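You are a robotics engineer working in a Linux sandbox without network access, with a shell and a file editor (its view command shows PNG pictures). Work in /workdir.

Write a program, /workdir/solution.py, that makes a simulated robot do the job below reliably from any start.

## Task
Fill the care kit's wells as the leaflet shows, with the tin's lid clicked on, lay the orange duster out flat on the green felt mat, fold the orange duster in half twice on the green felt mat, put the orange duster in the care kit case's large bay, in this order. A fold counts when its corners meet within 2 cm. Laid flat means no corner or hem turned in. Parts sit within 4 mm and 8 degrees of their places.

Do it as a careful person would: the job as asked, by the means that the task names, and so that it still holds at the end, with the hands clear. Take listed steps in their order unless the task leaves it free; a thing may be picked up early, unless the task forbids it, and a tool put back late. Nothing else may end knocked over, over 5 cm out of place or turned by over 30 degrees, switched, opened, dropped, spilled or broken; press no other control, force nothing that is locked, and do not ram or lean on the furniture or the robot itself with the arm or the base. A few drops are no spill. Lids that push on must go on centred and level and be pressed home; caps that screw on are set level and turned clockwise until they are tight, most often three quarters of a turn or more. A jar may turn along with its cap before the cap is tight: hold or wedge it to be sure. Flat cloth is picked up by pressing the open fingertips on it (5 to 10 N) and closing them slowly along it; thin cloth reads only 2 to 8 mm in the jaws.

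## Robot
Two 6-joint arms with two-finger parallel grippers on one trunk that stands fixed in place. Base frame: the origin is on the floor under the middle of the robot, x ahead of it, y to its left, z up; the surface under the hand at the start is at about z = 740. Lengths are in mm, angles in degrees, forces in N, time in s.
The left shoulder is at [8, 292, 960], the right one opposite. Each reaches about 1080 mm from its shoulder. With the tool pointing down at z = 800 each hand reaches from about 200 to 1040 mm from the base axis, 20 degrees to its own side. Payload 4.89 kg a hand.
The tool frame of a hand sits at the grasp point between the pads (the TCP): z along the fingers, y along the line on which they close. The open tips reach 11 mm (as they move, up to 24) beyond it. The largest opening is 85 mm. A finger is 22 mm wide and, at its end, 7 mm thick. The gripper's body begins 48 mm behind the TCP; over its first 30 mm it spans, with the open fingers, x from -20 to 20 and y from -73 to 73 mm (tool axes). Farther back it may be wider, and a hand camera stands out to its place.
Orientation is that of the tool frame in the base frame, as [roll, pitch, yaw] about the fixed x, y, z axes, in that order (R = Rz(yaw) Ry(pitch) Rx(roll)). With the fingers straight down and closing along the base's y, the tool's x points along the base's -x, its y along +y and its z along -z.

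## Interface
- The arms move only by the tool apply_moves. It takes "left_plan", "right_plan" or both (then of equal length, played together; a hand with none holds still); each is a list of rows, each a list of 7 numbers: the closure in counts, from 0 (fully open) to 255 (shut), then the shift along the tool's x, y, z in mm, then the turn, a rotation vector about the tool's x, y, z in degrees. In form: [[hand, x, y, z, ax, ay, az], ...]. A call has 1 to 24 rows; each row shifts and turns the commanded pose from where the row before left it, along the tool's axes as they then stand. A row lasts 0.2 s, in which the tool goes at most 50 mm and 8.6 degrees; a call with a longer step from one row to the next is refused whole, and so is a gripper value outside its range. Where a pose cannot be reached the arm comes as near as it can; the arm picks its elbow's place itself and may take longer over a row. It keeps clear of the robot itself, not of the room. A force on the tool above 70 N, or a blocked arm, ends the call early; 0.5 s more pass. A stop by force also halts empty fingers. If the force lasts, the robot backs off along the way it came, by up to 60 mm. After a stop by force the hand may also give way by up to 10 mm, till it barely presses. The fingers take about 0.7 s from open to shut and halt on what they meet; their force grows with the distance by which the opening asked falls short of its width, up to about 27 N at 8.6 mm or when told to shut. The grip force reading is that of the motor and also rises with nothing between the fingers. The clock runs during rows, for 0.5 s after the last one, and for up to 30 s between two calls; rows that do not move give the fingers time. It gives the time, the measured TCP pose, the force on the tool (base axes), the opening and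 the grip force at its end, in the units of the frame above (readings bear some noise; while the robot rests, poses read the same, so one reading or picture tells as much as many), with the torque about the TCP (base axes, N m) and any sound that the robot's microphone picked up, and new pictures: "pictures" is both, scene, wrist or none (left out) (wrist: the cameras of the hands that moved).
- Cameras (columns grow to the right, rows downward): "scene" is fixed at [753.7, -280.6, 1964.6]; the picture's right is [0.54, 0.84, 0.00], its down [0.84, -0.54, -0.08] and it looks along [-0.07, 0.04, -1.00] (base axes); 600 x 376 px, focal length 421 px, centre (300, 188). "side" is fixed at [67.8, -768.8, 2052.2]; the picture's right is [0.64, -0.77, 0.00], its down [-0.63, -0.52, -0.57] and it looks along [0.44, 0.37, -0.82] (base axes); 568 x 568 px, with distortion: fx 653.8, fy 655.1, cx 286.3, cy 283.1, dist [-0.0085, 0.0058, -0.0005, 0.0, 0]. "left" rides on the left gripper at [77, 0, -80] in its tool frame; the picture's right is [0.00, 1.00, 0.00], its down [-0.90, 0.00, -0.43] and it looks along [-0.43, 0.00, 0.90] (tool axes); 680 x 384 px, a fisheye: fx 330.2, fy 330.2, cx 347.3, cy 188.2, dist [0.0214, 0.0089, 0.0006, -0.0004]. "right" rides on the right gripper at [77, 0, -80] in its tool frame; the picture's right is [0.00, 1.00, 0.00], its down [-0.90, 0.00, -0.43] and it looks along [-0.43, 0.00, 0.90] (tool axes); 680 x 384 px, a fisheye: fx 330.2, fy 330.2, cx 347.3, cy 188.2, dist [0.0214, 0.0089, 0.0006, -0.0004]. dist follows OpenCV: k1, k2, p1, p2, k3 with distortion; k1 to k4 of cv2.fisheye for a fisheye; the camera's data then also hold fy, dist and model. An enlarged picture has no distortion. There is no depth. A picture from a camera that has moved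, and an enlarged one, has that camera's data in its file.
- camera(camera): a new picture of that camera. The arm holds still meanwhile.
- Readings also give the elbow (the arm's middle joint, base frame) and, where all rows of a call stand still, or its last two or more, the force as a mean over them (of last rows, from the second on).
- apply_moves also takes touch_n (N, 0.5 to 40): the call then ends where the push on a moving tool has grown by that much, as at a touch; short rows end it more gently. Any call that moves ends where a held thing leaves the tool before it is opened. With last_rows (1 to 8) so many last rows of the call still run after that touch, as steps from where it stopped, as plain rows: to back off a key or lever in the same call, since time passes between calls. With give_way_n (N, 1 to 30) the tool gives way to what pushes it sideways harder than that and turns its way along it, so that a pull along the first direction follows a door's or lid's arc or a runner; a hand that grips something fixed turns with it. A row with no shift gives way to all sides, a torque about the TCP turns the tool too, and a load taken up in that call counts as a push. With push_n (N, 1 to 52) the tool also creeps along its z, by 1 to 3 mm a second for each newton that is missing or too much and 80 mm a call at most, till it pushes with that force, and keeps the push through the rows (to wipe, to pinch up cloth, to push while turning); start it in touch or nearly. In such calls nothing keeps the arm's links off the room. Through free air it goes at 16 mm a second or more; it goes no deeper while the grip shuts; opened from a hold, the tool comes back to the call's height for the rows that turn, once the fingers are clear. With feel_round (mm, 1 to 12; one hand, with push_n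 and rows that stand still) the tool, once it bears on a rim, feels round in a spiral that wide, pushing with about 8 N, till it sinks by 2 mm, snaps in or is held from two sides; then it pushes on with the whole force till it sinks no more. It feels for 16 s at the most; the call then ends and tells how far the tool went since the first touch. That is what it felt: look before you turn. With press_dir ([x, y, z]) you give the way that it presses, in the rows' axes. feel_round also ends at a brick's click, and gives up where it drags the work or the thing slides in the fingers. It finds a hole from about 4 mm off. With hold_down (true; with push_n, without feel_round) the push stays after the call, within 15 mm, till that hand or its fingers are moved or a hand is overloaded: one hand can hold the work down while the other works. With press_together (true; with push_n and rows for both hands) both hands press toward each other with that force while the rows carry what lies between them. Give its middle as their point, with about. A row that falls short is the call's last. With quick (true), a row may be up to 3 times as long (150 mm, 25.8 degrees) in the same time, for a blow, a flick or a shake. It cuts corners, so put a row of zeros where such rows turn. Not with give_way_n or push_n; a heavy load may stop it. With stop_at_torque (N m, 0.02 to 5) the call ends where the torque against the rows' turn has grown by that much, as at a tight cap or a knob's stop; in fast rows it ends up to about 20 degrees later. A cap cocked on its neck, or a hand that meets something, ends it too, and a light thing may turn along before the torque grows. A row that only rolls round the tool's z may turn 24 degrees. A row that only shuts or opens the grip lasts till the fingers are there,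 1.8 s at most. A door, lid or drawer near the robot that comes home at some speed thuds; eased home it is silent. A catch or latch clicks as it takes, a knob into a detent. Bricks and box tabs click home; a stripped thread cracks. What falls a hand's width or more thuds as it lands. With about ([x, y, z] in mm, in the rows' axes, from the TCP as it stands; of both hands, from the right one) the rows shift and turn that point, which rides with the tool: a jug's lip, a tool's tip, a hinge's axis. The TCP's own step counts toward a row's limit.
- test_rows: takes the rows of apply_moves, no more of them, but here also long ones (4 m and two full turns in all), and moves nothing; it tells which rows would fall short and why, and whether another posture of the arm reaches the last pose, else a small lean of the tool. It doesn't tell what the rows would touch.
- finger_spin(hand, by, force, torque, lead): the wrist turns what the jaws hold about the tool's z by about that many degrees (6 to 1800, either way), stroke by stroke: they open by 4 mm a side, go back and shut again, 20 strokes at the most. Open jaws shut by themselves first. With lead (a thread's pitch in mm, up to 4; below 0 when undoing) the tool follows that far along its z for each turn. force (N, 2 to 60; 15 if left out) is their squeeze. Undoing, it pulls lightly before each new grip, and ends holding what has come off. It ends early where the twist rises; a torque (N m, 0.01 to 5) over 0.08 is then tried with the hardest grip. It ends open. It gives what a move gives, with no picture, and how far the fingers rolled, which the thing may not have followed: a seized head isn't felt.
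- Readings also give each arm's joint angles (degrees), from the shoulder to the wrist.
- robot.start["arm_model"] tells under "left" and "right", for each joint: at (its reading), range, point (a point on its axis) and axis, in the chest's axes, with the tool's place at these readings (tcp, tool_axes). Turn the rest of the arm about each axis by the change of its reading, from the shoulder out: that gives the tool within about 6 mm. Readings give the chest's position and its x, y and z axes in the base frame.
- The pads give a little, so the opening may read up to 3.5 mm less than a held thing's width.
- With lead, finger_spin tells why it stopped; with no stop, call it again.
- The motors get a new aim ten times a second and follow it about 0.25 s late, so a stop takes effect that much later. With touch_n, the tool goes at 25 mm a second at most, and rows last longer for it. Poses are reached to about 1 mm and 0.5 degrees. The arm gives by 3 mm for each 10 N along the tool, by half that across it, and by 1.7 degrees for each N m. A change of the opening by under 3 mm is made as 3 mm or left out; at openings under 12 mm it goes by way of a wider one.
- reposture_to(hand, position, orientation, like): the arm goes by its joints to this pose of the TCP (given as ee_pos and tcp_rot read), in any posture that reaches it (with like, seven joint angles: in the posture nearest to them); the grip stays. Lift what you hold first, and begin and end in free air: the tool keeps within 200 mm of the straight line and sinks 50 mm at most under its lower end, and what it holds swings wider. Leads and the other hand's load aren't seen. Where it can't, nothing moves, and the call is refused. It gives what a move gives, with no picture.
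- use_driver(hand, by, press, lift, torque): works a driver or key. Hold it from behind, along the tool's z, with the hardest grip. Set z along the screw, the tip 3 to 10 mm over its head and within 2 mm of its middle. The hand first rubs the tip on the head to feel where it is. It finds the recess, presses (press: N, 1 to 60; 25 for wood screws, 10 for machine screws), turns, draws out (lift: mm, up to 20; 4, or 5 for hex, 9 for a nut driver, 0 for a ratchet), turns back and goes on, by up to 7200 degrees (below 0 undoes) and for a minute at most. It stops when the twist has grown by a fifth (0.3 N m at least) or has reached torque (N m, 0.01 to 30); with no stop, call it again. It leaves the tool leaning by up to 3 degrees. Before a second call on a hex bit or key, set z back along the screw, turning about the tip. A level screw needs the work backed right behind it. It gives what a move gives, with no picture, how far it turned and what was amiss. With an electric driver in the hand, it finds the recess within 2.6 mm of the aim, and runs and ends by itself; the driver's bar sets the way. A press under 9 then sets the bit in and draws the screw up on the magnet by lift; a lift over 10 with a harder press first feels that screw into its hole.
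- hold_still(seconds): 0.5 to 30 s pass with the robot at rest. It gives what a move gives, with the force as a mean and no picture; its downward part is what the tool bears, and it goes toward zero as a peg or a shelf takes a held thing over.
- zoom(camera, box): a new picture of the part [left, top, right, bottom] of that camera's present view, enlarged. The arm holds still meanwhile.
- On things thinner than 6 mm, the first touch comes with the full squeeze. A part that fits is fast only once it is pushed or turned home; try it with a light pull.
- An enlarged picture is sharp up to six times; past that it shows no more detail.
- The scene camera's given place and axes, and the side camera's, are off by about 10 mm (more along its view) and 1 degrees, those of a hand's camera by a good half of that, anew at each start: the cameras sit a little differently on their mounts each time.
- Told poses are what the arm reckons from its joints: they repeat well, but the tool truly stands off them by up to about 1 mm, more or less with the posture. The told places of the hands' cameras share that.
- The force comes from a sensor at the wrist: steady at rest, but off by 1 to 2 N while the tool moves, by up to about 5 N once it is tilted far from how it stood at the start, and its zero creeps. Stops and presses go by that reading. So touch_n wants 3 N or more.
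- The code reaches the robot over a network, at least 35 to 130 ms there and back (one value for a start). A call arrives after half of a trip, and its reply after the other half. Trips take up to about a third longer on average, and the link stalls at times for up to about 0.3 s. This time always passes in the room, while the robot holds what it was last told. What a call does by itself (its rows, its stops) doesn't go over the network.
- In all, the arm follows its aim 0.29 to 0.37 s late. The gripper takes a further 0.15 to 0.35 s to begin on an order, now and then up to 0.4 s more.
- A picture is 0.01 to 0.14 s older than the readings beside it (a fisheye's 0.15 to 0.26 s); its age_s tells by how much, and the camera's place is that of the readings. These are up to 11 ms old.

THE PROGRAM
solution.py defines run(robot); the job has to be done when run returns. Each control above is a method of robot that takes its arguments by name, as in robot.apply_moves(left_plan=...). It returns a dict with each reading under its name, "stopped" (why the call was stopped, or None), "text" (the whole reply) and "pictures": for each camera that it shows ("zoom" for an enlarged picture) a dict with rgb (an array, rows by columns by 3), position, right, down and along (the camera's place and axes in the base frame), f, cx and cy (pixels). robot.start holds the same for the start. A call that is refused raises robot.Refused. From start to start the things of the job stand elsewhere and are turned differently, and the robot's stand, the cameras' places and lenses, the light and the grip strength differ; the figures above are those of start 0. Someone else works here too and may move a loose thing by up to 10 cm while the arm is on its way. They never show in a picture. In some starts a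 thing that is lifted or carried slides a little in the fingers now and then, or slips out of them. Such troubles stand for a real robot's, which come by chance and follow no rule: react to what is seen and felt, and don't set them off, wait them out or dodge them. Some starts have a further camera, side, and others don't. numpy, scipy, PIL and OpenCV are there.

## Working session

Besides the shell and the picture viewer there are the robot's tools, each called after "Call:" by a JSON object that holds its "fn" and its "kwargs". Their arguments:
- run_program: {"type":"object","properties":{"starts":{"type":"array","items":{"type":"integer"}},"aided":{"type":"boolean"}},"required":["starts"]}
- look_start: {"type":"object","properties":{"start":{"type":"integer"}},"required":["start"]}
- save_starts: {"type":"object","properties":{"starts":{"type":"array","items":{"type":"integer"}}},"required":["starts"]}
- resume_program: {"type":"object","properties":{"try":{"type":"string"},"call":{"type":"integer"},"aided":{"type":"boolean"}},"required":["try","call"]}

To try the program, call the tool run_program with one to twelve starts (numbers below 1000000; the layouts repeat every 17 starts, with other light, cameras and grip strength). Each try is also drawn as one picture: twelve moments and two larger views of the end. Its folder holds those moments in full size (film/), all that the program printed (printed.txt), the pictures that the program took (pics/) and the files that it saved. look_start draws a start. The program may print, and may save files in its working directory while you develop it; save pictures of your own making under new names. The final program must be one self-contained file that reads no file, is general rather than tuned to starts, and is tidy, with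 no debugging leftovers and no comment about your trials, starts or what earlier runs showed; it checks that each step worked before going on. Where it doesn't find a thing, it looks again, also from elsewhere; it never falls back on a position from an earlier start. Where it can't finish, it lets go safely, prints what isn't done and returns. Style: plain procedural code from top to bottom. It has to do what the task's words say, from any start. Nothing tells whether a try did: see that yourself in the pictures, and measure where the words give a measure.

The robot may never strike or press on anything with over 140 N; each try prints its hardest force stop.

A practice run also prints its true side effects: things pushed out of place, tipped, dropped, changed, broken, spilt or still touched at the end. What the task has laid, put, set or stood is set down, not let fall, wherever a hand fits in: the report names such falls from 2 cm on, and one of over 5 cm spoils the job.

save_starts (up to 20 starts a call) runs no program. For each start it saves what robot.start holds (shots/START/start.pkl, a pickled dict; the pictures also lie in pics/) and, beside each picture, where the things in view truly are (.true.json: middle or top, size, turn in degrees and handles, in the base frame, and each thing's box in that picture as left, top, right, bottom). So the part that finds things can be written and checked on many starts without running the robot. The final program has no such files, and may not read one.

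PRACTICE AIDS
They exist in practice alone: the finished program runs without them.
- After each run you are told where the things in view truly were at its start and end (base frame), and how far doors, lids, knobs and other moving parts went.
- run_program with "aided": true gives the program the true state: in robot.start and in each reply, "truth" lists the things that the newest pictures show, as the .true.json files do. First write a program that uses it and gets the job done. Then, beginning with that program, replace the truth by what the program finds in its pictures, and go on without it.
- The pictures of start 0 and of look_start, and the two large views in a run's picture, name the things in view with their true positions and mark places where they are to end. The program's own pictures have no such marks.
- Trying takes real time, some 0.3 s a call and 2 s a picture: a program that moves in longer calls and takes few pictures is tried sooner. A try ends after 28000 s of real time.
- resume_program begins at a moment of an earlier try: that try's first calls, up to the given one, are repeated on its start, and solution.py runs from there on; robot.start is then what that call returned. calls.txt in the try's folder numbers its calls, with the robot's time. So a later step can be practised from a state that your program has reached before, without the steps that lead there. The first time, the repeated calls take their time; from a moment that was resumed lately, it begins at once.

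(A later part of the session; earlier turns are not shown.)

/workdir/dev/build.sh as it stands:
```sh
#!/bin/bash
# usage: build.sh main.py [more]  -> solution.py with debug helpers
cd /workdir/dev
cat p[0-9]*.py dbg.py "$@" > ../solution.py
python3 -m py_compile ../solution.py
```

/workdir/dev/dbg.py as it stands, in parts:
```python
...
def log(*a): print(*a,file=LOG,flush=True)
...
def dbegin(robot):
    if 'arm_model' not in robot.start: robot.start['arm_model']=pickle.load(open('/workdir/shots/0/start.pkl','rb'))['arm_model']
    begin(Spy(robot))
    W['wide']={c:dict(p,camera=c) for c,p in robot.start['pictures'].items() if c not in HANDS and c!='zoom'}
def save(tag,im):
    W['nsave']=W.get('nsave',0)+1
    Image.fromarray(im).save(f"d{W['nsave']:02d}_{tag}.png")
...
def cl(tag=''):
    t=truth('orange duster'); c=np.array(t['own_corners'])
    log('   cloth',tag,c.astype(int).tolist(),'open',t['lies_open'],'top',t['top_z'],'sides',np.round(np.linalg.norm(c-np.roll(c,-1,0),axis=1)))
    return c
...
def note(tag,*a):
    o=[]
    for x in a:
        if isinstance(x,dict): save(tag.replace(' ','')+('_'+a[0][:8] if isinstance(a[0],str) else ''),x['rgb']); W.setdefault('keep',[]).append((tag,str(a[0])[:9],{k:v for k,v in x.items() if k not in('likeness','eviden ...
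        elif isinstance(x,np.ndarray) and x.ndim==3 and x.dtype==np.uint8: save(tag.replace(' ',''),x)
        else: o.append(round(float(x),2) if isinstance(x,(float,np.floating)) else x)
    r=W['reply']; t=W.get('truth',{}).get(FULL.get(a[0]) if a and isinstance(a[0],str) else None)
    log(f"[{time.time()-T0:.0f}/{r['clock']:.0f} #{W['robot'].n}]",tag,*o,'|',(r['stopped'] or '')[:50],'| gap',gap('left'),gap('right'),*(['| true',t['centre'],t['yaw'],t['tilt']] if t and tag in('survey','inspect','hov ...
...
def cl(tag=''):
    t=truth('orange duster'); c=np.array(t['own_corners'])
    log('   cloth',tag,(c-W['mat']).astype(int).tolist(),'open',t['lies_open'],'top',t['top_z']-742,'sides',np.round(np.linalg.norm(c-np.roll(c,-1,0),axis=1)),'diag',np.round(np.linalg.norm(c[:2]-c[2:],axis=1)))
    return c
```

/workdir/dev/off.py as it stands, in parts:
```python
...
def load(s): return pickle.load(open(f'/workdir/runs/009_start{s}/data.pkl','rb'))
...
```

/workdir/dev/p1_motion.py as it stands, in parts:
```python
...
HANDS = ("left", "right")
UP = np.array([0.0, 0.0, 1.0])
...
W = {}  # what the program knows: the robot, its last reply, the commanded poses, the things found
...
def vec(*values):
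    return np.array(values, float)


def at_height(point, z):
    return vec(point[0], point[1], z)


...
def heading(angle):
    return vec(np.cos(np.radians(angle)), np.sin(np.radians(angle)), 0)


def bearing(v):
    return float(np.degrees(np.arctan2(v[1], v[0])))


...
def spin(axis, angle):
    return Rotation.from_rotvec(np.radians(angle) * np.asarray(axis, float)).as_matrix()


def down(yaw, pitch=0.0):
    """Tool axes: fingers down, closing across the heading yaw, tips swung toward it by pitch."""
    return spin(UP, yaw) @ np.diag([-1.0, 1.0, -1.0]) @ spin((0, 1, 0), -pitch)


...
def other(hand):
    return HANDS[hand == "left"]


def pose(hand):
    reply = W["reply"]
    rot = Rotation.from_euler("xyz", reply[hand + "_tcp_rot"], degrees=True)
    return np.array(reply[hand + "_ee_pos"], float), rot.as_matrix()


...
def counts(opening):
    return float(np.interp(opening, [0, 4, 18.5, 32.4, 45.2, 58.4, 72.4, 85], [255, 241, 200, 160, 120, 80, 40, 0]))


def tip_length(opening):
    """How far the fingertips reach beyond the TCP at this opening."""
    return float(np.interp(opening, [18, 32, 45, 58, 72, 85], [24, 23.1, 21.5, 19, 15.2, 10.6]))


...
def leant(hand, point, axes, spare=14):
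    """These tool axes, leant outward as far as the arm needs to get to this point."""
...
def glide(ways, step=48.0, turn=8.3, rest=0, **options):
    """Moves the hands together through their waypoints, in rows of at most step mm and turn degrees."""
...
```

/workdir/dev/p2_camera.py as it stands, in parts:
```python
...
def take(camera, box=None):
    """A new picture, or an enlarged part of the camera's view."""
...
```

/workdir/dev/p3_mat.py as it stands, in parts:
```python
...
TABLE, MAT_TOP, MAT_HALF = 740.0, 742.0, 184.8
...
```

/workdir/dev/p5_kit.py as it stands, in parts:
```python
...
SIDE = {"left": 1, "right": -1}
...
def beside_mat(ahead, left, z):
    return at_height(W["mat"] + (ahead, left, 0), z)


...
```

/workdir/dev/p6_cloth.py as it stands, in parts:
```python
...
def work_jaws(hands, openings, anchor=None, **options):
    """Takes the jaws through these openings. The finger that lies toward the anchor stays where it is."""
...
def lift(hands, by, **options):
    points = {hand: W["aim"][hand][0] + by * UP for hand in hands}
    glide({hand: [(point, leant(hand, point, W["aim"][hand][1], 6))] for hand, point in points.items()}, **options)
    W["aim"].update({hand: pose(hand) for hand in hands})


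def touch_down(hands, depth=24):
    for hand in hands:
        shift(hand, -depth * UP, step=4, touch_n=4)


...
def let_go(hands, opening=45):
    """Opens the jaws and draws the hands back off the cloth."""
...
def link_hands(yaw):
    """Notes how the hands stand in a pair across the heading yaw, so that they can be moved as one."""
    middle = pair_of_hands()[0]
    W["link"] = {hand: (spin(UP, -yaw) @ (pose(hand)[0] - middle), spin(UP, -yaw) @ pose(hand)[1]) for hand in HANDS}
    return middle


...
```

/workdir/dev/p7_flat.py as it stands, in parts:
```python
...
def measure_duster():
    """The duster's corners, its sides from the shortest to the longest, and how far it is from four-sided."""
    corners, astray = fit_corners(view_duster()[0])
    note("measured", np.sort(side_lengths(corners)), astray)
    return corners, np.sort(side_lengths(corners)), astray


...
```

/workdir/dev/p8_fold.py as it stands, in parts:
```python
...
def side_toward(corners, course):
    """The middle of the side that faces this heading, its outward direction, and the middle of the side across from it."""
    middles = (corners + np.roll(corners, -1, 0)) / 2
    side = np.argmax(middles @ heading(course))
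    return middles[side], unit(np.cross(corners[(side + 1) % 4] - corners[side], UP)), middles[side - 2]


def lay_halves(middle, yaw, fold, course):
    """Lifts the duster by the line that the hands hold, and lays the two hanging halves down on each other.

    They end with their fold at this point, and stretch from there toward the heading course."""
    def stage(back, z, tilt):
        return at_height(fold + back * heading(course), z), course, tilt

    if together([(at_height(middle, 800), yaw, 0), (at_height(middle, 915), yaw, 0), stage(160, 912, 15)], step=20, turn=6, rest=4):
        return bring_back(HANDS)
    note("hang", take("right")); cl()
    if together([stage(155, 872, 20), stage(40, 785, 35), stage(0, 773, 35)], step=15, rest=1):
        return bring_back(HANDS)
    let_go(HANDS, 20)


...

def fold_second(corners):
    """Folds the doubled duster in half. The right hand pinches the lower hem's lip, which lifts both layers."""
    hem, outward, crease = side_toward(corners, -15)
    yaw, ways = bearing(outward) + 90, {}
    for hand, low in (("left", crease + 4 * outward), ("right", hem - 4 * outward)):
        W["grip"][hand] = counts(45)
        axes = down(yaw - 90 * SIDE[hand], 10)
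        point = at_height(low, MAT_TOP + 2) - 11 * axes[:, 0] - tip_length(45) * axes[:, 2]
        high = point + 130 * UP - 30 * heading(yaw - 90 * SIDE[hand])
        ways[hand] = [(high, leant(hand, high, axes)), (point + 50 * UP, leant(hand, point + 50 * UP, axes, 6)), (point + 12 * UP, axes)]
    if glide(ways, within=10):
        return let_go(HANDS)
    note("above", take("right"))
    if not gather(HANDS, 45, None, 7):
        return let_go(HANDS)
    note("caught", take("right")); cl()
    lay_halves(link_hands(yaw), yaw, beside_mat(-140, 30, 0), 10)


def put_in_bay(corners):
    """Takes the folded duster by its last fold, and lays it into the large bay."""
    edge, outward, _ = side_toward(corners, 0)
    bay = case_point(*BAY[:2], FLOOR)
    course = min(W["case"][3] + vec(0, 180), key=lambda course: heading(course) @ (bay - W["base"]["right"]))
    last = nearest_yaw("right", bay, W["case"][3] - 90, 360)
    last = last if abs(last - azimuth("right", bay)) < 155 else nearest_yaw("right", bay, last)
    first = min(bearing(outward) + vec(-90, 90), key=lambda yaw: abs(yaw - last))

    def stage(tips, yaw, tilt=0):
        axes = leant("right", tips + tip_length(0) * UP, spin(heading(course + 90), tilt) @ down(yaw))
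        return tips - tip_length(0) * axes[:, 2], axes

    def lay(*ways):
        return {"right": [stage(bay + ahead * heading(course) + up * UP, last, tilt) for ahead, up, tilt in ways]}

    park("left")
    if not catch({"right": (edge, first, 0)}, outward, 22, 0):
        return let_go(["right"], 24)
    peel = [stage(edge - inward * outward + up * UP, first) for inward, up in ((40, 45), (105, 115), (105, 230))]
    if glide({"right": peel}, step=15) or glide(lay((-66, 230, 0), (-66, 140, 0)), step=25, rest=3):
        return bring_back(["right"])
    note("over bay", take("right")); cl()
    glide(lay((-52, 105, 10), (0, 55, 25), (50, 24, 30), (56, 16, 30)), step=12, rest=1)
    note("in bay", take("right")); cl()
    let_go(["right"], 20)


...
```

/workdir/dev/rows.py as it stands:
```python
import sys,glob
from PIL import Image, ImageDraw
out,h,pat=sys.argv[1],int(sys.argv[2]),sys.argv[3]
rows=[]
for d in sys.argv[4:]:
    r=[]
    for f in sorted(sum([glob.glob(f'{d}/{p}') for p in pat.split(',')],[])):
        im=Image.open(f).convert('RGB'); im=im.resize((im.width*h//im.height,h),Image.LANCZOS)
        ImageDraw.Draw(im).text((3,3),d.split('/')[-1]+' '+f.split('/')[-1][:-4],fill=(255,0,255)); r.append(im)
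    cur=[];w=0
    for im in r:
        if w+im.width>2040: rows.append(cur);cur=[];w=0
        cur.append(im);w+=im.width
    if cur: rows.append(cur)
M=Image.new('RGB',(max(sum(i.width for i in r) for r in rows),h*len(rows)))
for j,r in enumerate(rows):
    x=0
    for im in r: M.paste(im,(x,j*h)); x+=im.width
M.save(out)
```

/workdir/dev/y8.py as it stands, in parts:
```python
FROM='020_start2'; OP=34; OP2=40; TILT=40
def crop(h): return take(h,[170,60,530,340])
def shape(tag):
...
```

```bash
cd /workdir; dev/last 'd*.png' 340
```

```text
wall 02:34:38
11
   cloth  [[-174, 151, 1], [100, 166, 1], [112, -102, 5], [-163, -118, 1]] open 1.0 top 8.0 sides [275. 269. 276. 270.] diag [383. 388.]
[599/172 #4] measured [270.9 271.1 273.9 274.6] 5.55 |  | gap 85.1 85.1
[611/179 #7] down ([-0.06, 0.01, 0.0], array([-0.1,  0.4,  0.8]), np.float64(765.1)) ([-0.06, -0.07, 0.0], array([-0.6,  0.5,  0.5]), np.float64(765.8)) | stopped in row 5 (right hand): the force on t
[645/188 #8] gathered ('left', [-32.0, 145.0, 25.0], 0) ('right', [-20.0, -99.0, 26.0], 0) |  | gap 2.1 2.5
[672/194 #11] hang |  | gap 2.1 2.5
   cloth  [[62, 96, 26], [74, 89, 24], [9, -173, 40], [1, -164, 25]] open 0.11 top 162.0 sides [ 14. 271.  19. 268.] diag [276. 264.]
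   cloth  [[31, 104, 1], [34, 101, 1], [-51, -156, 9], [-39, -156, 1]] open 0.51 top 11.0 sides [  4. 272.  14. 270.] diag [274. 268.]
[728/207 #18] measured [134.7 135.2 273.2 276.8] 6.07 |  | gap 85.1 85.1
[739/213 #20] above |  | gap 45.2 45.2
[751/217 #22] down ([0.04, 0.01, 0.03], array([-0.2, -0.3,  0.7]), np.float64(766.0)) ([0.02, -0.1, -0.02], array([-0.8, -0.4,  1.7]), np.float64(767.8)) | stopped in row 6 (right hand): the force on 
[812/226 #23] gathered ('left', [-122.0, 9.0, 27.0], 10) ('right', [-15.0, -26.0, 27.0], 10) |  | gap 6.5 2.1
[827/227 #25] caught |  | gap 1.5 2.1
   cloth  [[13, 106, 1], [20, 89, 1], [-50, -142, 10], [-47, -149, 1]] open 0.46 top 23.0 sides [ 18. 243.  12. 263.] diag [257. 248.]
[871/234 #28] hang |  | gap 1.5 2.1
   cloth  [[-3, 53, 1], [42, 6, 23], [29, -15, 29], [-77, 76, 2]] open 0.15 top 159.0 sides [ 69.  26. 144.  77.] diag [ 81. 141.]
   cloth  [[1, 56, 1], [2, 0, 8], [0, -25, 1], [-79, 78, 1]] open 0.27 top 40.0 sides [ 56.  27. 131.  84.] diag [ 82. 113.]
[945/247 #35] measured [128.  134.6 148.  174.8] 27.07 |  | gap 85.1 84.7
wall 02:40:29
```

View /workdir/pics/a.png

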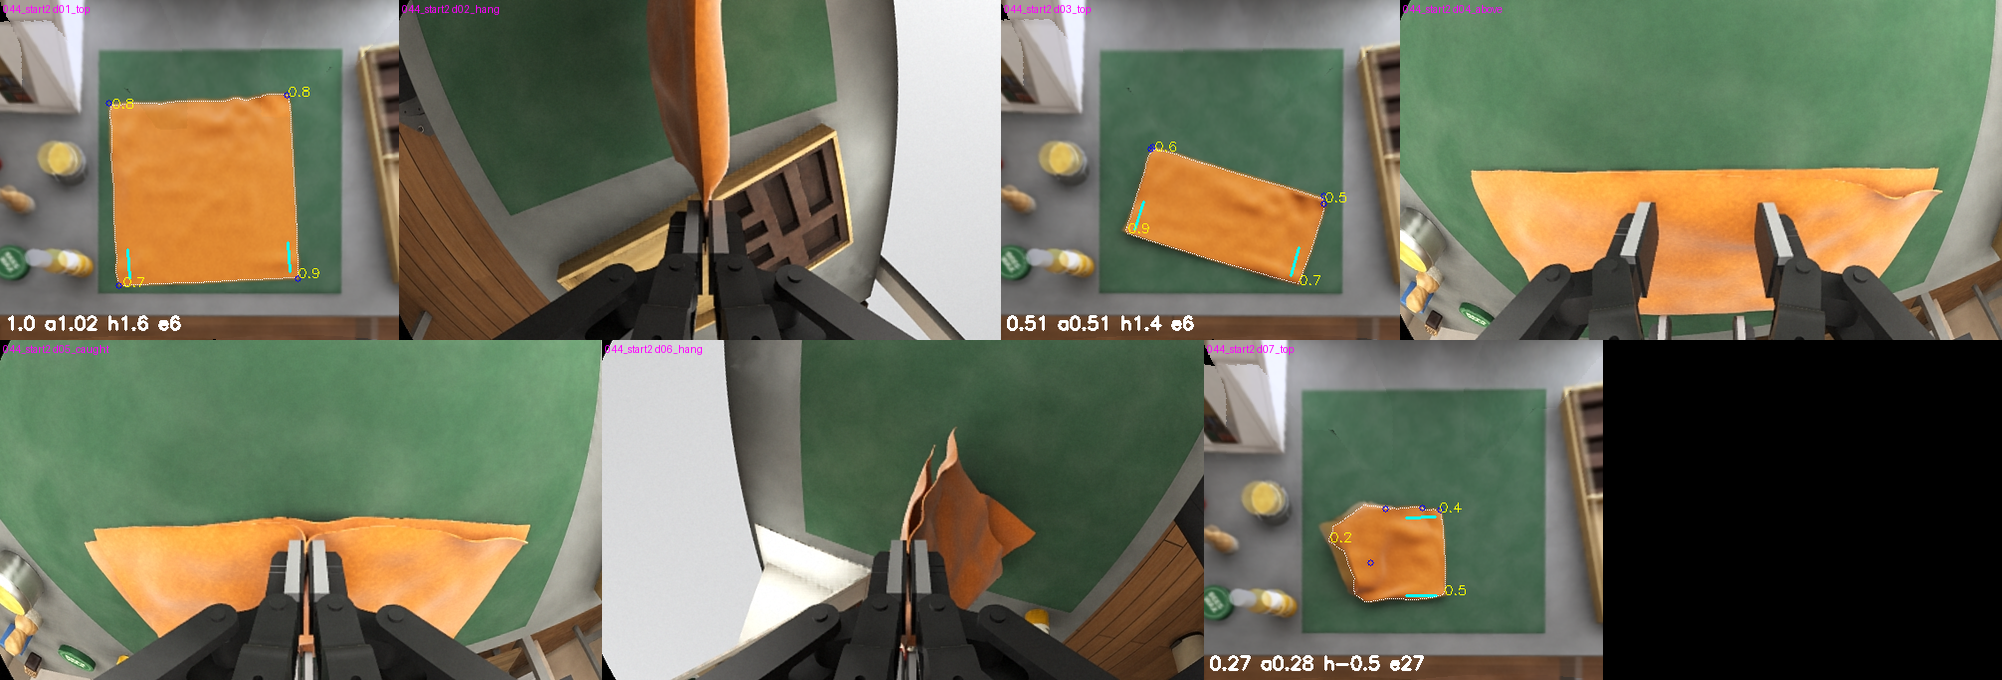

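```bash
cd /workdir/dev; python3 - <<'EOF'
s=open('p8_fold.py').read()
a=s.index('def fold_second'); b=s.index('def put_in_bay')
new='''def tips_on(spot, axes, up=0.0):
    """The pose with the middle of the fingertips, 45 mm apart, over this spot of the doubled duster."""
    return at_height(spot, MAT_TOP + 2 + up + 11 * abs(axes[2, 0])) - tip_length(45) * axes[:, 2], axes


def fold_second(corners, course, lip, rock):
    """Folds the doubled duster in half.

    A pinch takes only the layer that the fingertips touch. So one hand first slides the upper hem back a little,
    and rocks its fingertips down onto the lower one."""
    hem, outward, crease = side_toward(corners, course)
    far = "right" if course < 0 else "left"
    near, yaw = other(far), bearing(outward) - 90 * SIDE[far]
    start = {far: tips_on(hem - (15 - lip) * outward, down(bearing(-outward))), near: tips_on(crease + 15 * outward, down(bearing(outward), 16))}
    W["grip"].update(left=counts(45), right=counts(45))
    ways = {hand: [(point + up * UP + aside * SIDE[hand] * heading(yaw + 90), axes) for up, aside in ((130, 20), (50, 0), (12, 0))]
            for hand, (point, axes) in start.items()}
    if glide({hand: [(point, leant(hand, point, axes, 6)) for point, axes in way] for hand, way in ways.items()}, within=10):
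        return let_go(HANDS)
    touch_down(HANDS)
    note("touched", crop(far)); cl()
    point, axes = W["aim"][far]
    slid = point - lip * outward
    rocked = spin(np.cross(UP, outward), rock) @ axes
    glide({far: [(point, axes), (slid, axes)], near: [W["aim"][near]] * 2}, step=3, push_n=6)
    note("slid", crop(far), pose(far)[0] - point); cl()
    pivot = W["aim"][far][0] + tip_length(45) * axes[:, 2] + 8 * outward
    glide({far: [(pivot + rocked @ axes.T @ (W["aim"][far][0] - pivot), rocked)], near: [W["aim"][near]]}, turn=3, rest=1, push_n=6)
    note("rocked", crop(far), pose(far)[0] - point); cl()
    work_jaws(HANDS, (45, 45, *np.arange(45, 11, -6), 0, 0, 0, 0), None, push_n=7)
    lift(HANDS, 10, step=4)
    note("caught", crop(far)); cl()
    lay_halves(link_hands(yaw), yaw, beside_mat(-140, 30, 0), -10 * SIDE[far])


'''
open('p8_fold.py','w').write(s[:a]+new+s[b:])
s=open('dbg.py').read()
if 'def crop' not in s: open('dbg.py','a').write('def crop(h): return take(h,[190,110,500,340])\n')
EOF
cat > z9.py <<'EOF'
ROUNDS=9; TRIES=1; FROM='020_start2'
import os
def variant():
    for k in range(100):
        try:
            os.mkdir(f'/workdir/dev/var/{k}'); return k
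        except FileExistsError: pass
VARIANTS=[(13,11)]
def run(robot):
    dbegin(robot); log('wall',time.strftime('%X'))
    try:
        W.update(pickle.load(open(f'/workdir/runs/{FROM}/views.pkl','rb'))[-1]['W']); W['missed']=[]; W['mat place']=vec(*W['mat'],0)
        v=VARIANTS[variant()]; log(v)
        fold_second(measure_duster()[0],20,*v)
        corners=measure_duster()[0]
    except Exception:
        import traceback; log(traceback.format_exc())
    log('wall',time.strftime('%X'))
EOF
python3 - <<'EOF'
import numpy as np
exec(open('/workdir/dev/p1_motion.py').read())
out=heading(20); ax=down(200); r=spin(np.cross(UP,out),11)@ax
print(ax[:,2], r[:,2], down(200,11)[:,2])
EOF
rm -rf var; mkdir var; ./build.sh z9.py
```

```text
[ 0.  0. -1.] [-0.1793018  -0.06526052 -0.98162718] [-0.1793018  -0.06526052 -0.98162718]
```

Call:
{"fn": "resume_program", "kwargs": {"try": "031_start2", "call": 104, "aided": true}}

```text
start 2: the program ran to its end; ended at 246 s after 24 calls; force stops 0; side effects: none; picture: runs/045_start2/film.png
truly, at the start (base frame, mm): care kit case middle [733.0, -458.0, 753.0], turned 100.0 degrees; beeswax tin middle [724.0, 96.0, 755.0], turned -99.0 degrees; buffing brush middle [666.0, 419.0, 755.0], turned -101.0 degrees; leather oil bottle middle [575.0, 79.0, 778.0], turned 21.0 degrees; leather dye bottle middle [731.0, 216.0, 774.0], turned 112.0 degrees; wool dauber middle [668.0, 167.0, 766.0], turned -107.0 degrees; edge slicker middle [546.0, 371.0, 754.0], turned 119.0 degrees; suede eraser middle [636.0, 263.0, 757.0], turned 163.0 degrees; beeswax tin lid middle [580.0, 184.0, 744.0], turned -143.0 degrees; orange duster middle [633.0, 24.0, 759.0], its own corners [[569.0, 42.0, 743.0],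 [619.0, 11.0, 744.0], [628.0, -45.0, 748.0], [617.0, 138.0, 741.0]], 27% lying open; green felt mat top [720.0, -130.0, 742.0], turned -90.0 degrees; care kit case's large bay top [656.0, -471.0, 746.0], turned 100.0 degrees
truly, at the end (base frame, mm): care kit case middle [733.0, -458.0, 753.0], turned 100.0 degrees; beeswax tin middle [724.0, 96.0, 755.0], turned -99.0 degrees; buffing brush middle [666.0, 419.0, 755.0], turned -101.0 degrees; leather oil bottle middle [575.0, 79.0, 778.0], turned 21.0 degrees; leather dye bottle middle [731.0, 216.0, 774.0], turned 112.0 degrees; wool dauber middle [668.0, 167.0, 766.0], turned -107.0 degrees; edge slicker middle [546.0, 371.0, 754.0], turned 119.0 degrees; suede eraser middle [636.0, 263.0, 757.0], turned 163.0 degrees; beeswax tin lid middle [580.0, 184.0, 744.0], turned -143.0 degrees; orange duster middle [650.0, -112.0, 747.0], its own corners [[717.0, -49.0, 744.0], [710.0, -51.0, 743.0], [722.0, -59.0, 749.0], [738.0, -77.0, 745.0]], 27% lying open; green felt mat top [720.0, -130.0, 742.0], turned -90.0 degrees; care kit case's large bay top [656.0, -471.0, 746.0], turned 100.0 degrees
```

```bash
cd /workdir; dev/last 'd*.png' 380
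```

```text
wall 02:43:17
(13, 11)
   cloth  [[-44, 182, 1], [-44, 183, 2], [46, -73, 7], [49, -73, 1]] open 0.51 top 9.0 sides [  1. 273.   7. 273.] diag [272. 274.]
[10/203 #4] measured [133.3 135.7 273.6 274.8] 3.74 |  | gap 85.1 85.1
[37/212 #8] touched | stopped in row 5 (right hand): the force on the to | gap 45.2 45.2
   cloth  [[-44, 182, 1], [-44, 183, 2], [46, -73, 7], [49, -73, 1]] open 0.51 top 9.0 sides [  1. 273.   7. 273.] diag [272. 274.]
[52/214 #10] slid [-10.6  -3.4  -0.4] |  | gap 45.6 45.6
   cloth  [[-44, 182, 1], [-43, 179, 3], [46, -70, 7], [49, -73, 1]] open 0.51 top 12.0 sides [  4. 266.   7. 273.] diag [269. 270.]
[65/216 #12] rocked [-7.3 -2.7  0.5] |  | gap 45.6 45.6
   cloth  [[-44, 182, 1], [-43, 179, 2], [46, -70, 7], [49, -73, 1]] open 0.51 top 15.0 sides [  3. 266.   7. 273.] diag [269. 270.]
[134/227 #15] caught |  | gap 2.1 2.5
   cloth  [[-21, 154, 1], [-23, 153, 3], [39, -56, 7], [43, -59, 1]] open 0.43 top 30.0 sides [  3. 219.   8. 224.] diag [220. 223.]
[180/233 #17] hang |  | gap 2.1 2.5
   cloth  [[25, 78, 35], [21, 75, 34], [55, 65, 35], [52, 49, 12]] open 0.09 top 161.0 sides [ 5. 35. 28. 46.] diag [33. 46.]
   cloth  [[-3, 80, 2], [-10, 78, 1], [1, 70, 7], [17, 52, 3]] open 0.27 top 20.0 sides [ 7. 16. 24. 35.] diag [12. 38.]
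[247/246 #24] measured [135.1 136.3 145.1 145.1] 23.57 |  | gap 85.1 85.1
wall 02:47:22
```

View /workdir/pics/a.png

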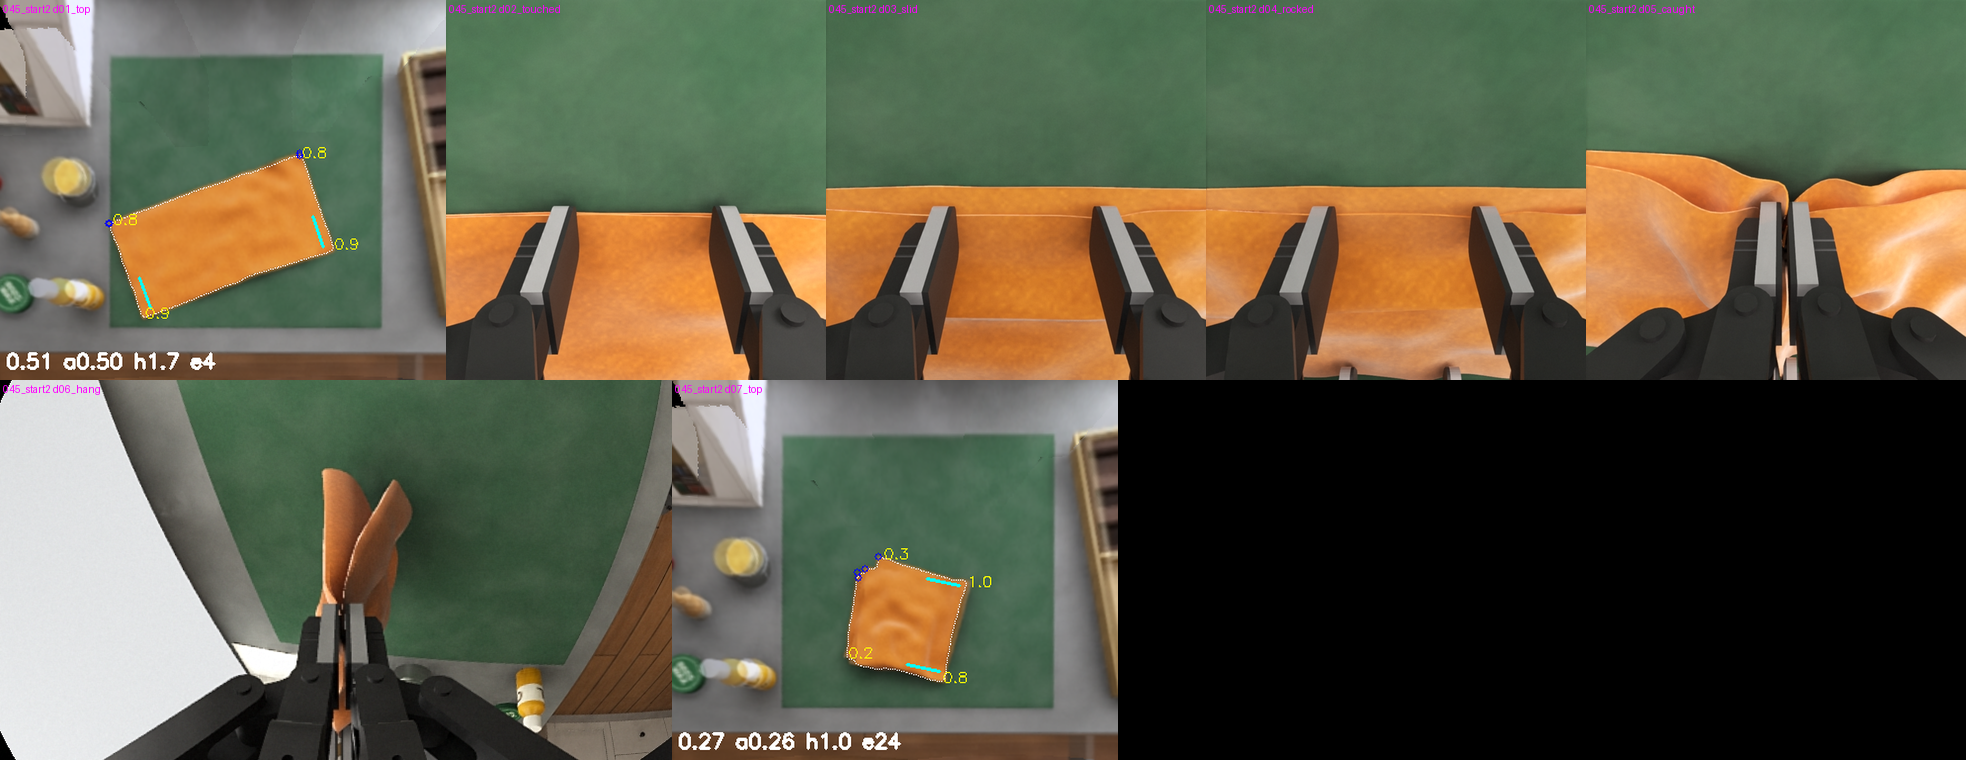

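```bash
cd /workdir; python3 dev/rows.py pics/a.png 620 'd0[2-5]*.png' runs/045_start2; python3 -c "
from PIL import Image
im=Image.open('runs/042_start2/d06_up.png'); print(im.size)
w,h=im.size; im.crop((w*0.3,0,w*0.8,h*0.35)).resize((1000,700),Image.LANCZOS).save('pics/b.png')"
```

```text
(568, 568)
```

View /workdir/pics/a.png

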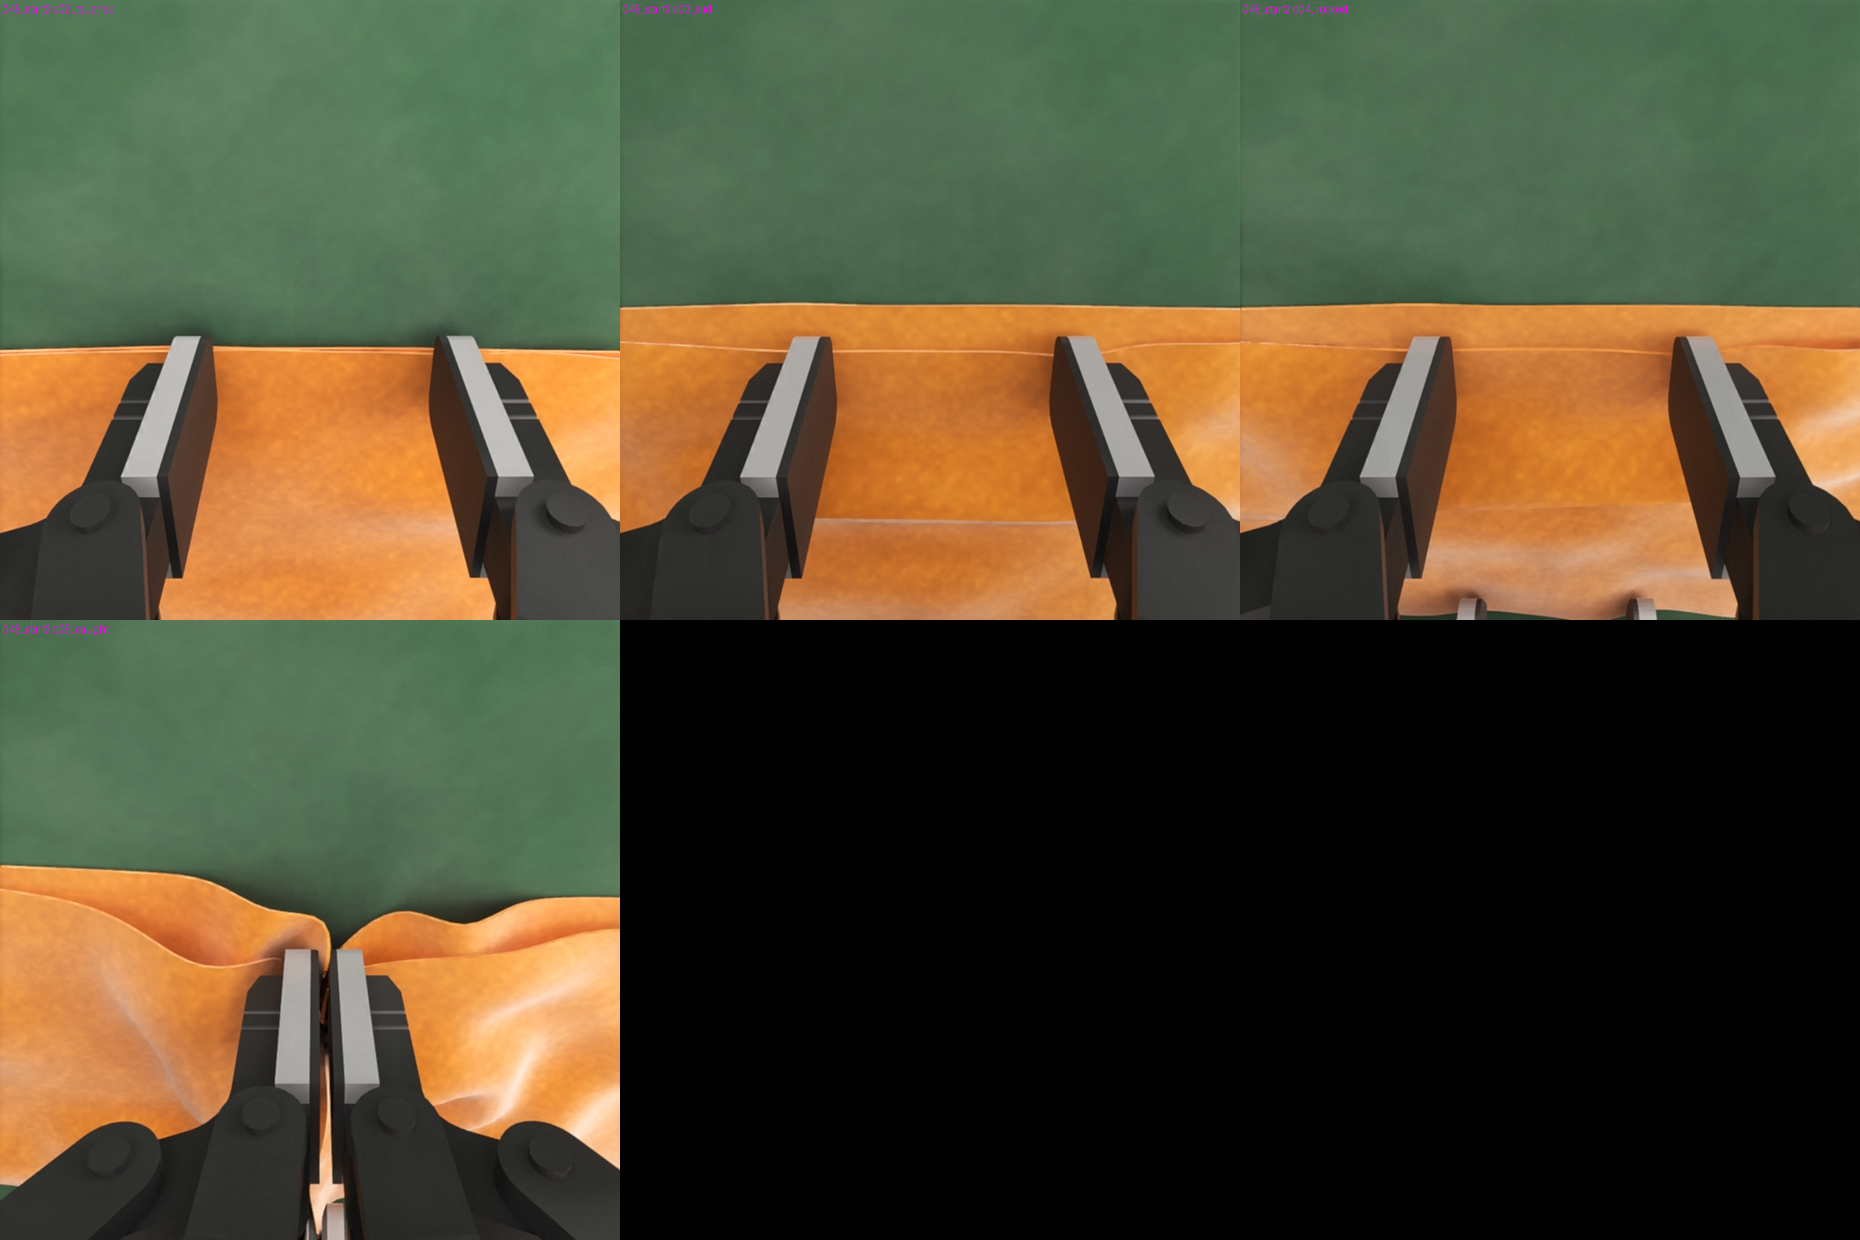

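```bash
cd /workdir/dev; python3 - <<'EOF'
s=open('p8_fold.py').read()
s=s.replace("hem - (15 - lip) * outward","hem + 3 * outward").replace("axes[:, 2] + 8 * outward","axes[:, 2] + 4 * outward")
s=s.replace('''    lift(HANDS, 10, step=4)
    note("caught", crop(far)); cl()
''','''    note("shut", crop(far)); cl()
    lift(HANDS, 10, step=4)
    note("caught", crop(far)); cl()
''')
s=s.replace('note("hang", take("right")); cl()','note("hang", take("right")); note("hang", take("left")); cl()')
open('p8_fold.py','w').write(s)
EOF
sed -i 's/VARIANTS=.*/VARIANTS=[(19,11)]/' z9.py; rm -rf var; mkdir var; ./build.sh z9.py
```

```text
(no output)
```

Call:
{"fn": "resume_program", "kwargs": {"try": "031_start2", "call": 104, "aided": true}}

```text
start 2: the program ran to its end; ended at 248 s after 26 calls; force stops 0; side effects: none; picture: runs/046_start2/film.png
truly, at the start (base frame, mm): care kit case middle [733.0, -458.0, 753.0], turned 100.0 degrees; beeswax tin middle [724.0, 96.0, 755.0], turned -99.0 degrees; buffing brush middle [666.0, 419.0, 755.0], turned -101.0 degrees; leather oil bottle middle [575.0, 79.0, 778.0], turned 21.0 degrees; leather dye bottle middle [731.0, 216.0, 774.0], turned 112.0 degrees; wool dauber middle [668.0, 167.0, 766.0], turned -107.0 degrees; edge slicker middle [546.0, 371.0, 754.0], turned 119.0 degrees; suede eraser middle [636.0, 263.0, 757.0], turned 163.0 degrees; beeswax tin lid middle [580.0, 184.0, 744.0], turned -143.0 degrees; orange duster middle [633.0, 24.0, 759.0], its own corners [[569.0, 42.0, 743.0], [619.0, 11.0, 744.0], [628.0, -45.0, 748.0], [617.0, 138.0, 741.0]], 27% lying open; green felt mat top [720.0, -130.0, 742.0], turned -90.0 degrees; care kit case's large bay top [656.0,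 -471.0, 746.0], turned 100.0 degrees
truly, at the end (base frame, mm): care kit case middle [733.0, -458.0, 753.0], turned 100.0 degrees; beeswax tin middle [724.0, 96.0, 755.0], turned -99.0 degrees; buffing brush middle [666.0, 419.0, 755.0], turned -101.0 degrees; leather oil bottle middle [575.0, 79.0, 778.0], turned 21.0 degrees; leather dye bottle middle [731.0, 216.0, 774.0], turned 112.0 degrees; wool dauber middle [668.0, 167.0, 766.0], turned -107.0 degrees; edge slicker middle [546.0, 371.0, 754.0], turned 119.0 degrees; suede eraser middle [636.0, 263.0, 757.0], turned 163.0 degrees; beeswax tin lid middle [580.0, 184.0, 744.0], turned -143.0 degrees; orange duster middle [650.0, -112.0, 746.0], its own corners [[726.0, -66.0, 743.0], [718.0, -61.0, 743.0], [722.0, -58.0, 750.0], [730.0, -58.0, 743.0]], 26% lying open; green felt mat top [720.0, -130.0, 742.0], turned -90.0 degrees; care kit case's large bay top [656.0, -471.0, 746.0], turned 100.0 degrees
```

```bash
cd /workdir; dev/last 'd0[3-9]*.png' 400
```

```text
wall 02:49:07
(19, 11)
   cloth  [[-44, 182, 1], [-44, 183, 2], [46, -73, 7], [49, -73, 1]] open 0.51 top 9.0 sides [  1. 273.   7. 273.] diag [272. 274.]
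[8/203 #4] measured [133.2 135.7 273.7 275.3] 4.0 |  | gap 85.1 85.1
[33/212 #8] touched | stopped in row 6 (right hand): the force on the to | gap 45.2 45.2
   cloth  [[-44, 182, 1], [-44, 183, 2], [46, -73, 7], [49, -73, 1]] open 0.51 top 9.0 sides [  1. 273.   7. 273.] diag [272. 274.]
[49/214 #10] slid [-15.7  -6.1  -0.6] |  | gap 45.6 45.6
   cloth  [[-44, 182, 1], [-42, 178, 2], [45, -69, 7], [49, -73, 1]] open 0.51 top 14.0 sides [  5. 263.   8. 273.] diag [268. 268.]
[62/216 #12] rocked [-12.9  -5.1   0.7] |  | gap 45.6 45.2
   cloth  [[-44, 182, 1], [-42, 178, 1], [45, -69, 7], [49, -73, 1]] open 0.51 top 16.0 sides [  4. 263.   8. 273.] diag [268. 268.]
[133/226 #14] shut |  | gap 6.8 2.1
   cloth  [[-39, 162, 1], [-48, 164, 2], [35, -59, 7], [40, -62, 1]] open 0.45 top 26.0 sides [  9. 239.   8. 239.] diag [234. 244.]
[150/228 #16] caught |  | gap 2.9 2.1
   cloth  [[-42, 162, 1], [-52, 164, 2], [35, -58, 7], [39, -62, 1]] open 0.45 top 30.0 sides [ 10. 240.   8. 239.] diag [234. 245.]
[196/234 #18] hang |  | gap 2.9 2.1
[200/234 #19] hang |  | gap 2.9 2.1
   cloth  [[33, 58, 22], [21, 64, 29], [51, 62, 32], [50, 60, 21]] open 0.09 top 161.0 sides [15. 30. 11. 17.] diag [21. 30.]
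   cloth  [[5, 63, 1], [-2, 68, 1], [1, 71, 8], [9, 71, 1]] open 0.26 top 17.0 sides [ 9.  9. 11.  9.] diag [11. 12.]
[258/247 #26] measured [129.2 135.3 135.7 144.6] 10.2 |  | gap 85.1 85.1
wall 02:53:24
```

View /workdir/pics/a.png

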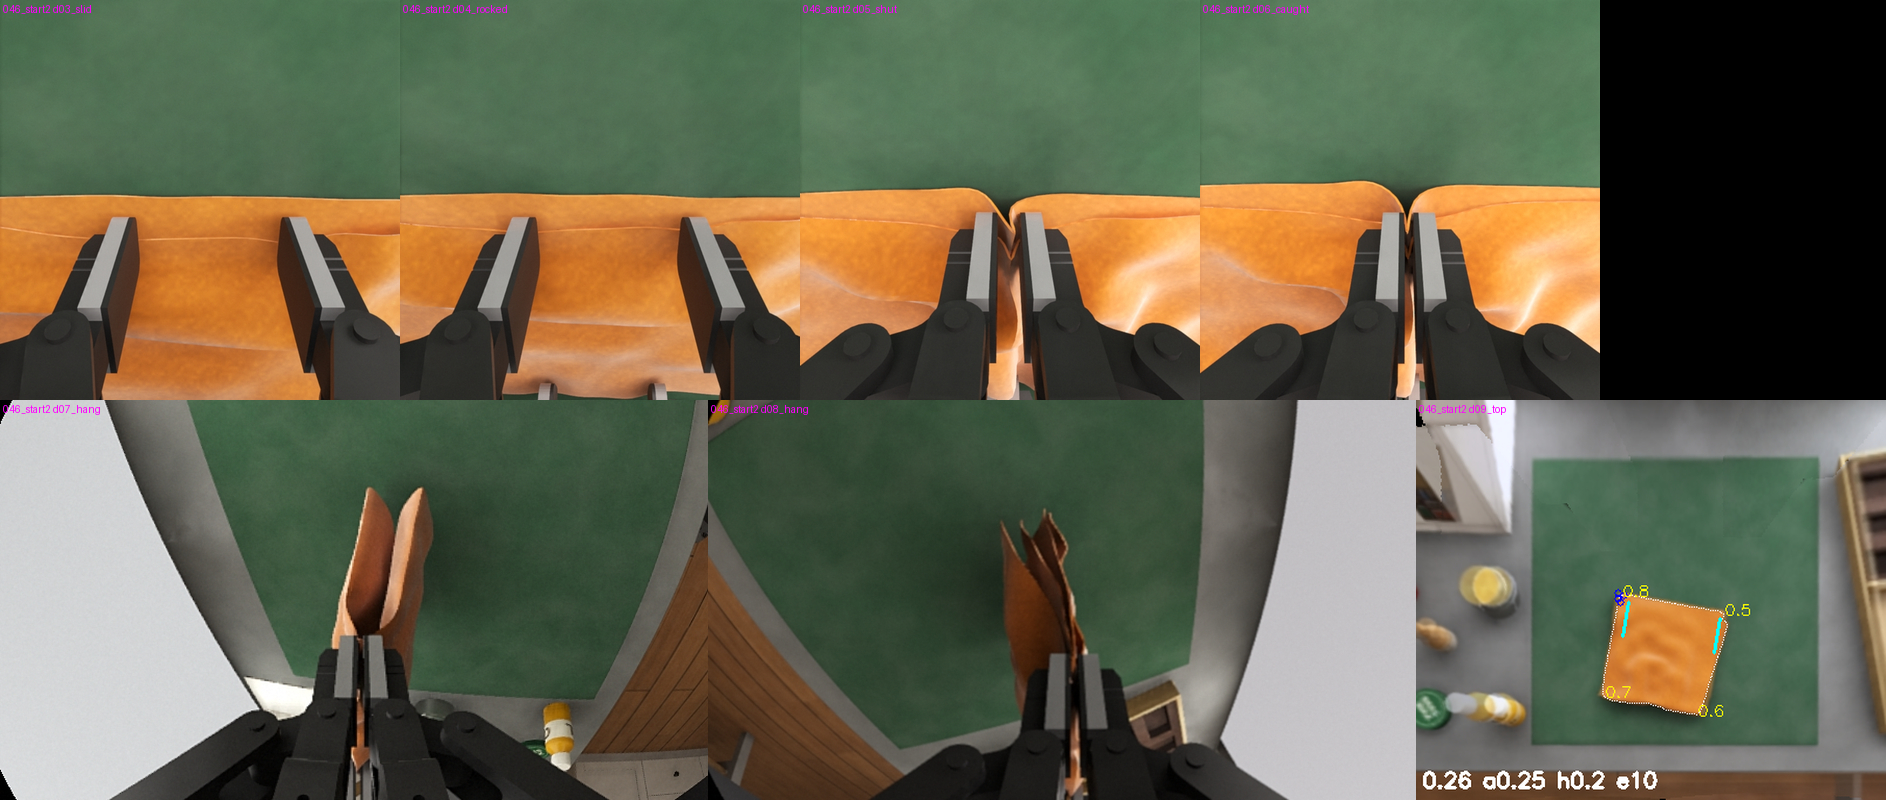

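```bash
cd /workdir; ls -d runs/039*; grep -A200 'KIT DONE' runs/039_start41/log.txt | grep 'cloth\|flat?\|measured\|stretch\|hem' | cut -c1-170 | tail -42; python3 dev/rows.py pics/a.png 300 'd*top.png' runs/039_start41
```

```text
runs/039_start34
runs/039_start35
runs/039_start36
runs/039_start37
runs/039_start38
runs/039_start39
runs/039_start41
runs/039_start43
runs/039_start44
runs/039_start47
runs/039_start49
runs/039_start50
   cloth  [[4, -24, 1], [-18, -62, 1], [72, -96, 1], [85, 23, 1]] open 0.25 top 52.0 sides [ 44.  97. 121.  94.] diag [ 99. 135.]
[2136/689 #348] flat? 0.25 [ 92.8 165.8 122.7 187.7] 17.99 |  | gap 85.1 84.8
[2136/689 #348] hem -0.49 |  | gap 85.1 84.8
   cloth  [[25, 71, 1], [73, 0, 13], [-129, 17, 2], [-170, -4, 1]] open 0.3 top 40.0 sides [ 87. 204.  47. 210.] diag [164. 244.]
[2398/730 #362] flat? 0.29 [402.9 246.1 129.5  84.5] 109.89 |  | gap 85.1 84.8
[2398/730 #362] hem -0.42 |  | gap 85.1 84.8
   cloth  [[29, -26, 30], [30, -65, 15], [-104, 15, 37], [-67, -22, 29]] open 0.18 top 55.0 sides [ 42. 159.  54.  97.] diag [141. 108.]
[2562/764 #376] flat? 0.16 [232.2 102.5 138.9  63.2] 34.52 |  | gap 85.1 84.8
[2562/764 #376] hem -1.02 |  | gap 85.1 84.8
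   cloth  [[-119, -76, 3], [-130, 2, 1], [70, -2, 18], [84, -69, 21]] open 0.27 top 42.0 sides [ 80. 202.  69. 205.] diag [204. 228.]
[2712/798 #390] flat? 0.25 [225.   53.4 254.5 100.7] 18.61 |  | gap 85.1 85.1
[2712/798 #390] hem -0.32 |  | gap 85.1 85.1
   cloth  [[-56, -4, 4], [32, -31, 19], [-74, 48, 1], [-115, 62, 6]] open 0.35 top 40.0 sides [ 94. 135.  44.  89.] diag [ 56. 176.]
[2858/837 #404] flat? 0.34 [161.2 149.6 184.7 150.1] 13.86 |  | gap 85.1 85.1
[2858/837 #404] hem -0.7 |  | gap 85.1 85.1
[2952/855 #411] stretch 29.36 1.0 137.95 160.1 | stopped in row 6 (right hand): the force on the to | gap 2.0 2.3
   cloth  [[-241, -2, -72], [-27, 24, 5], [-42, 155, 8], [-234, 111, -76]] open 0.54 top 15.0 sides [229. 132. 214. 114.] diag [266. 239.]
   cloth  [[-169, 7, 8], [96, 18, 1], [82, 150, 4], [-177, 121, 12]] open 0.69 top 19.0 sides [266. 133. 262. 114.] diag [290. 293.]
[3125/893 #429] flat? 0.69 [197.9 262.6 193.7 259.8] 18.88 |  | gap 85.1 85.1
[3125/893 #429] hem 0.62 |  | gap 85.1 85.1
[3215/916 #437] stretch -86.08 1.0 220.25 224.8 | stopped in row 4 (left hand): the force on the too | gap 2.0 2.0
   cloth  [[-34, -116, 3], [-36, 158, 5], [-238, 154, -87], [-228, -103, -77]] open 0.72 top 9.0 sides [275. 222. 258. 210.] diag [351. 335.]
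   cloth  [[93, -116, 3], [92, 155, 6], [-183, 159, 3], [-173, -105, 7]] open 0.98 top 12.0 sides [272. 276. 265. 267.] diag [391. 373.]
[3342/953 #455] flat? 1.01 [272.2 270.7 273.2 272.5] 15.42 |  | gap 85.1 84.8
[3342/953 #455] hem 1.75 |  | gap 85.1 84.8
[3404/972 #462] stretch 0.44 -1.0 244.11 242.0 | stopped in row 3 (left hand): the force on the too | gap 2.3 2.0
   cloth  [[-231, -101, -76], [-228, 159, -107], [-57, 199, -1], [-33, -63, 9]] open 0.69 top 11.0 sides [263. 205. 264. 219.] diag [356. 318.]
   cloth  [[-163, -104, 3], [-194, 160, 2], [77, 198, -1], [95, -59, 1]] open 0.96 top 14.0 sides [267. 275. 259. 263.] diag [387. 364.]
[3553/1010 #480] flat? 0.99 [272.1 263.4 271.9 266.4] 12.83 |  | gap 85.1 85.1
[3553/1010 #480] hem 1.22 |  | gap 85.1 85.1
[3632/1028 #487] stretch 6.42 1.0 242.86 242.3 | stopped in row 3 (left hand): the force on the too | gap 2.3 2.0
   cloth  [[-227, -93, -88], [-227, 171, -83], [-33, 174, 1], [-45, -90, 9]] open 0.71 top 10.0 sides [265. 211. 265. 206.] diag [343. 332.]
   cloth  [[-182, -94, 4], [-177, 174, 5], [97, 172, 1], [80, -88, 2]] open 0.96 top 15.0 sides [269. 275. 262. 263.] diag [387. 368.]
[3795/1065 #505] flat? 1.0 [262.2 272.6 271.4 274.1] 12.85 |  | gap 85.1 85.1
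[3795/1065 #505] hem 1.17 |  | gap 85.1 85.1
[3883/1089 #513] stretch -90.76 1.0 242.72 242.6 | stopped in row 3 (left hand): the force on the too | gap 2.0 2.0
   cloth  [[-40, -117, 4], [-228, -97, -91], [-220, 170, -70], [-29, 146, 9]] open 0.75 top 9.0 sides [212. 269. 208. 264.] diag [348. 330.]
   cloth  [[81, -116, 3], [-192, -97, 1], [-171, 174, 1], [89, 142, 1]] open 0.99 top 7.0 sides [275. 273. 263. 259.] diag [386. 370.]
```

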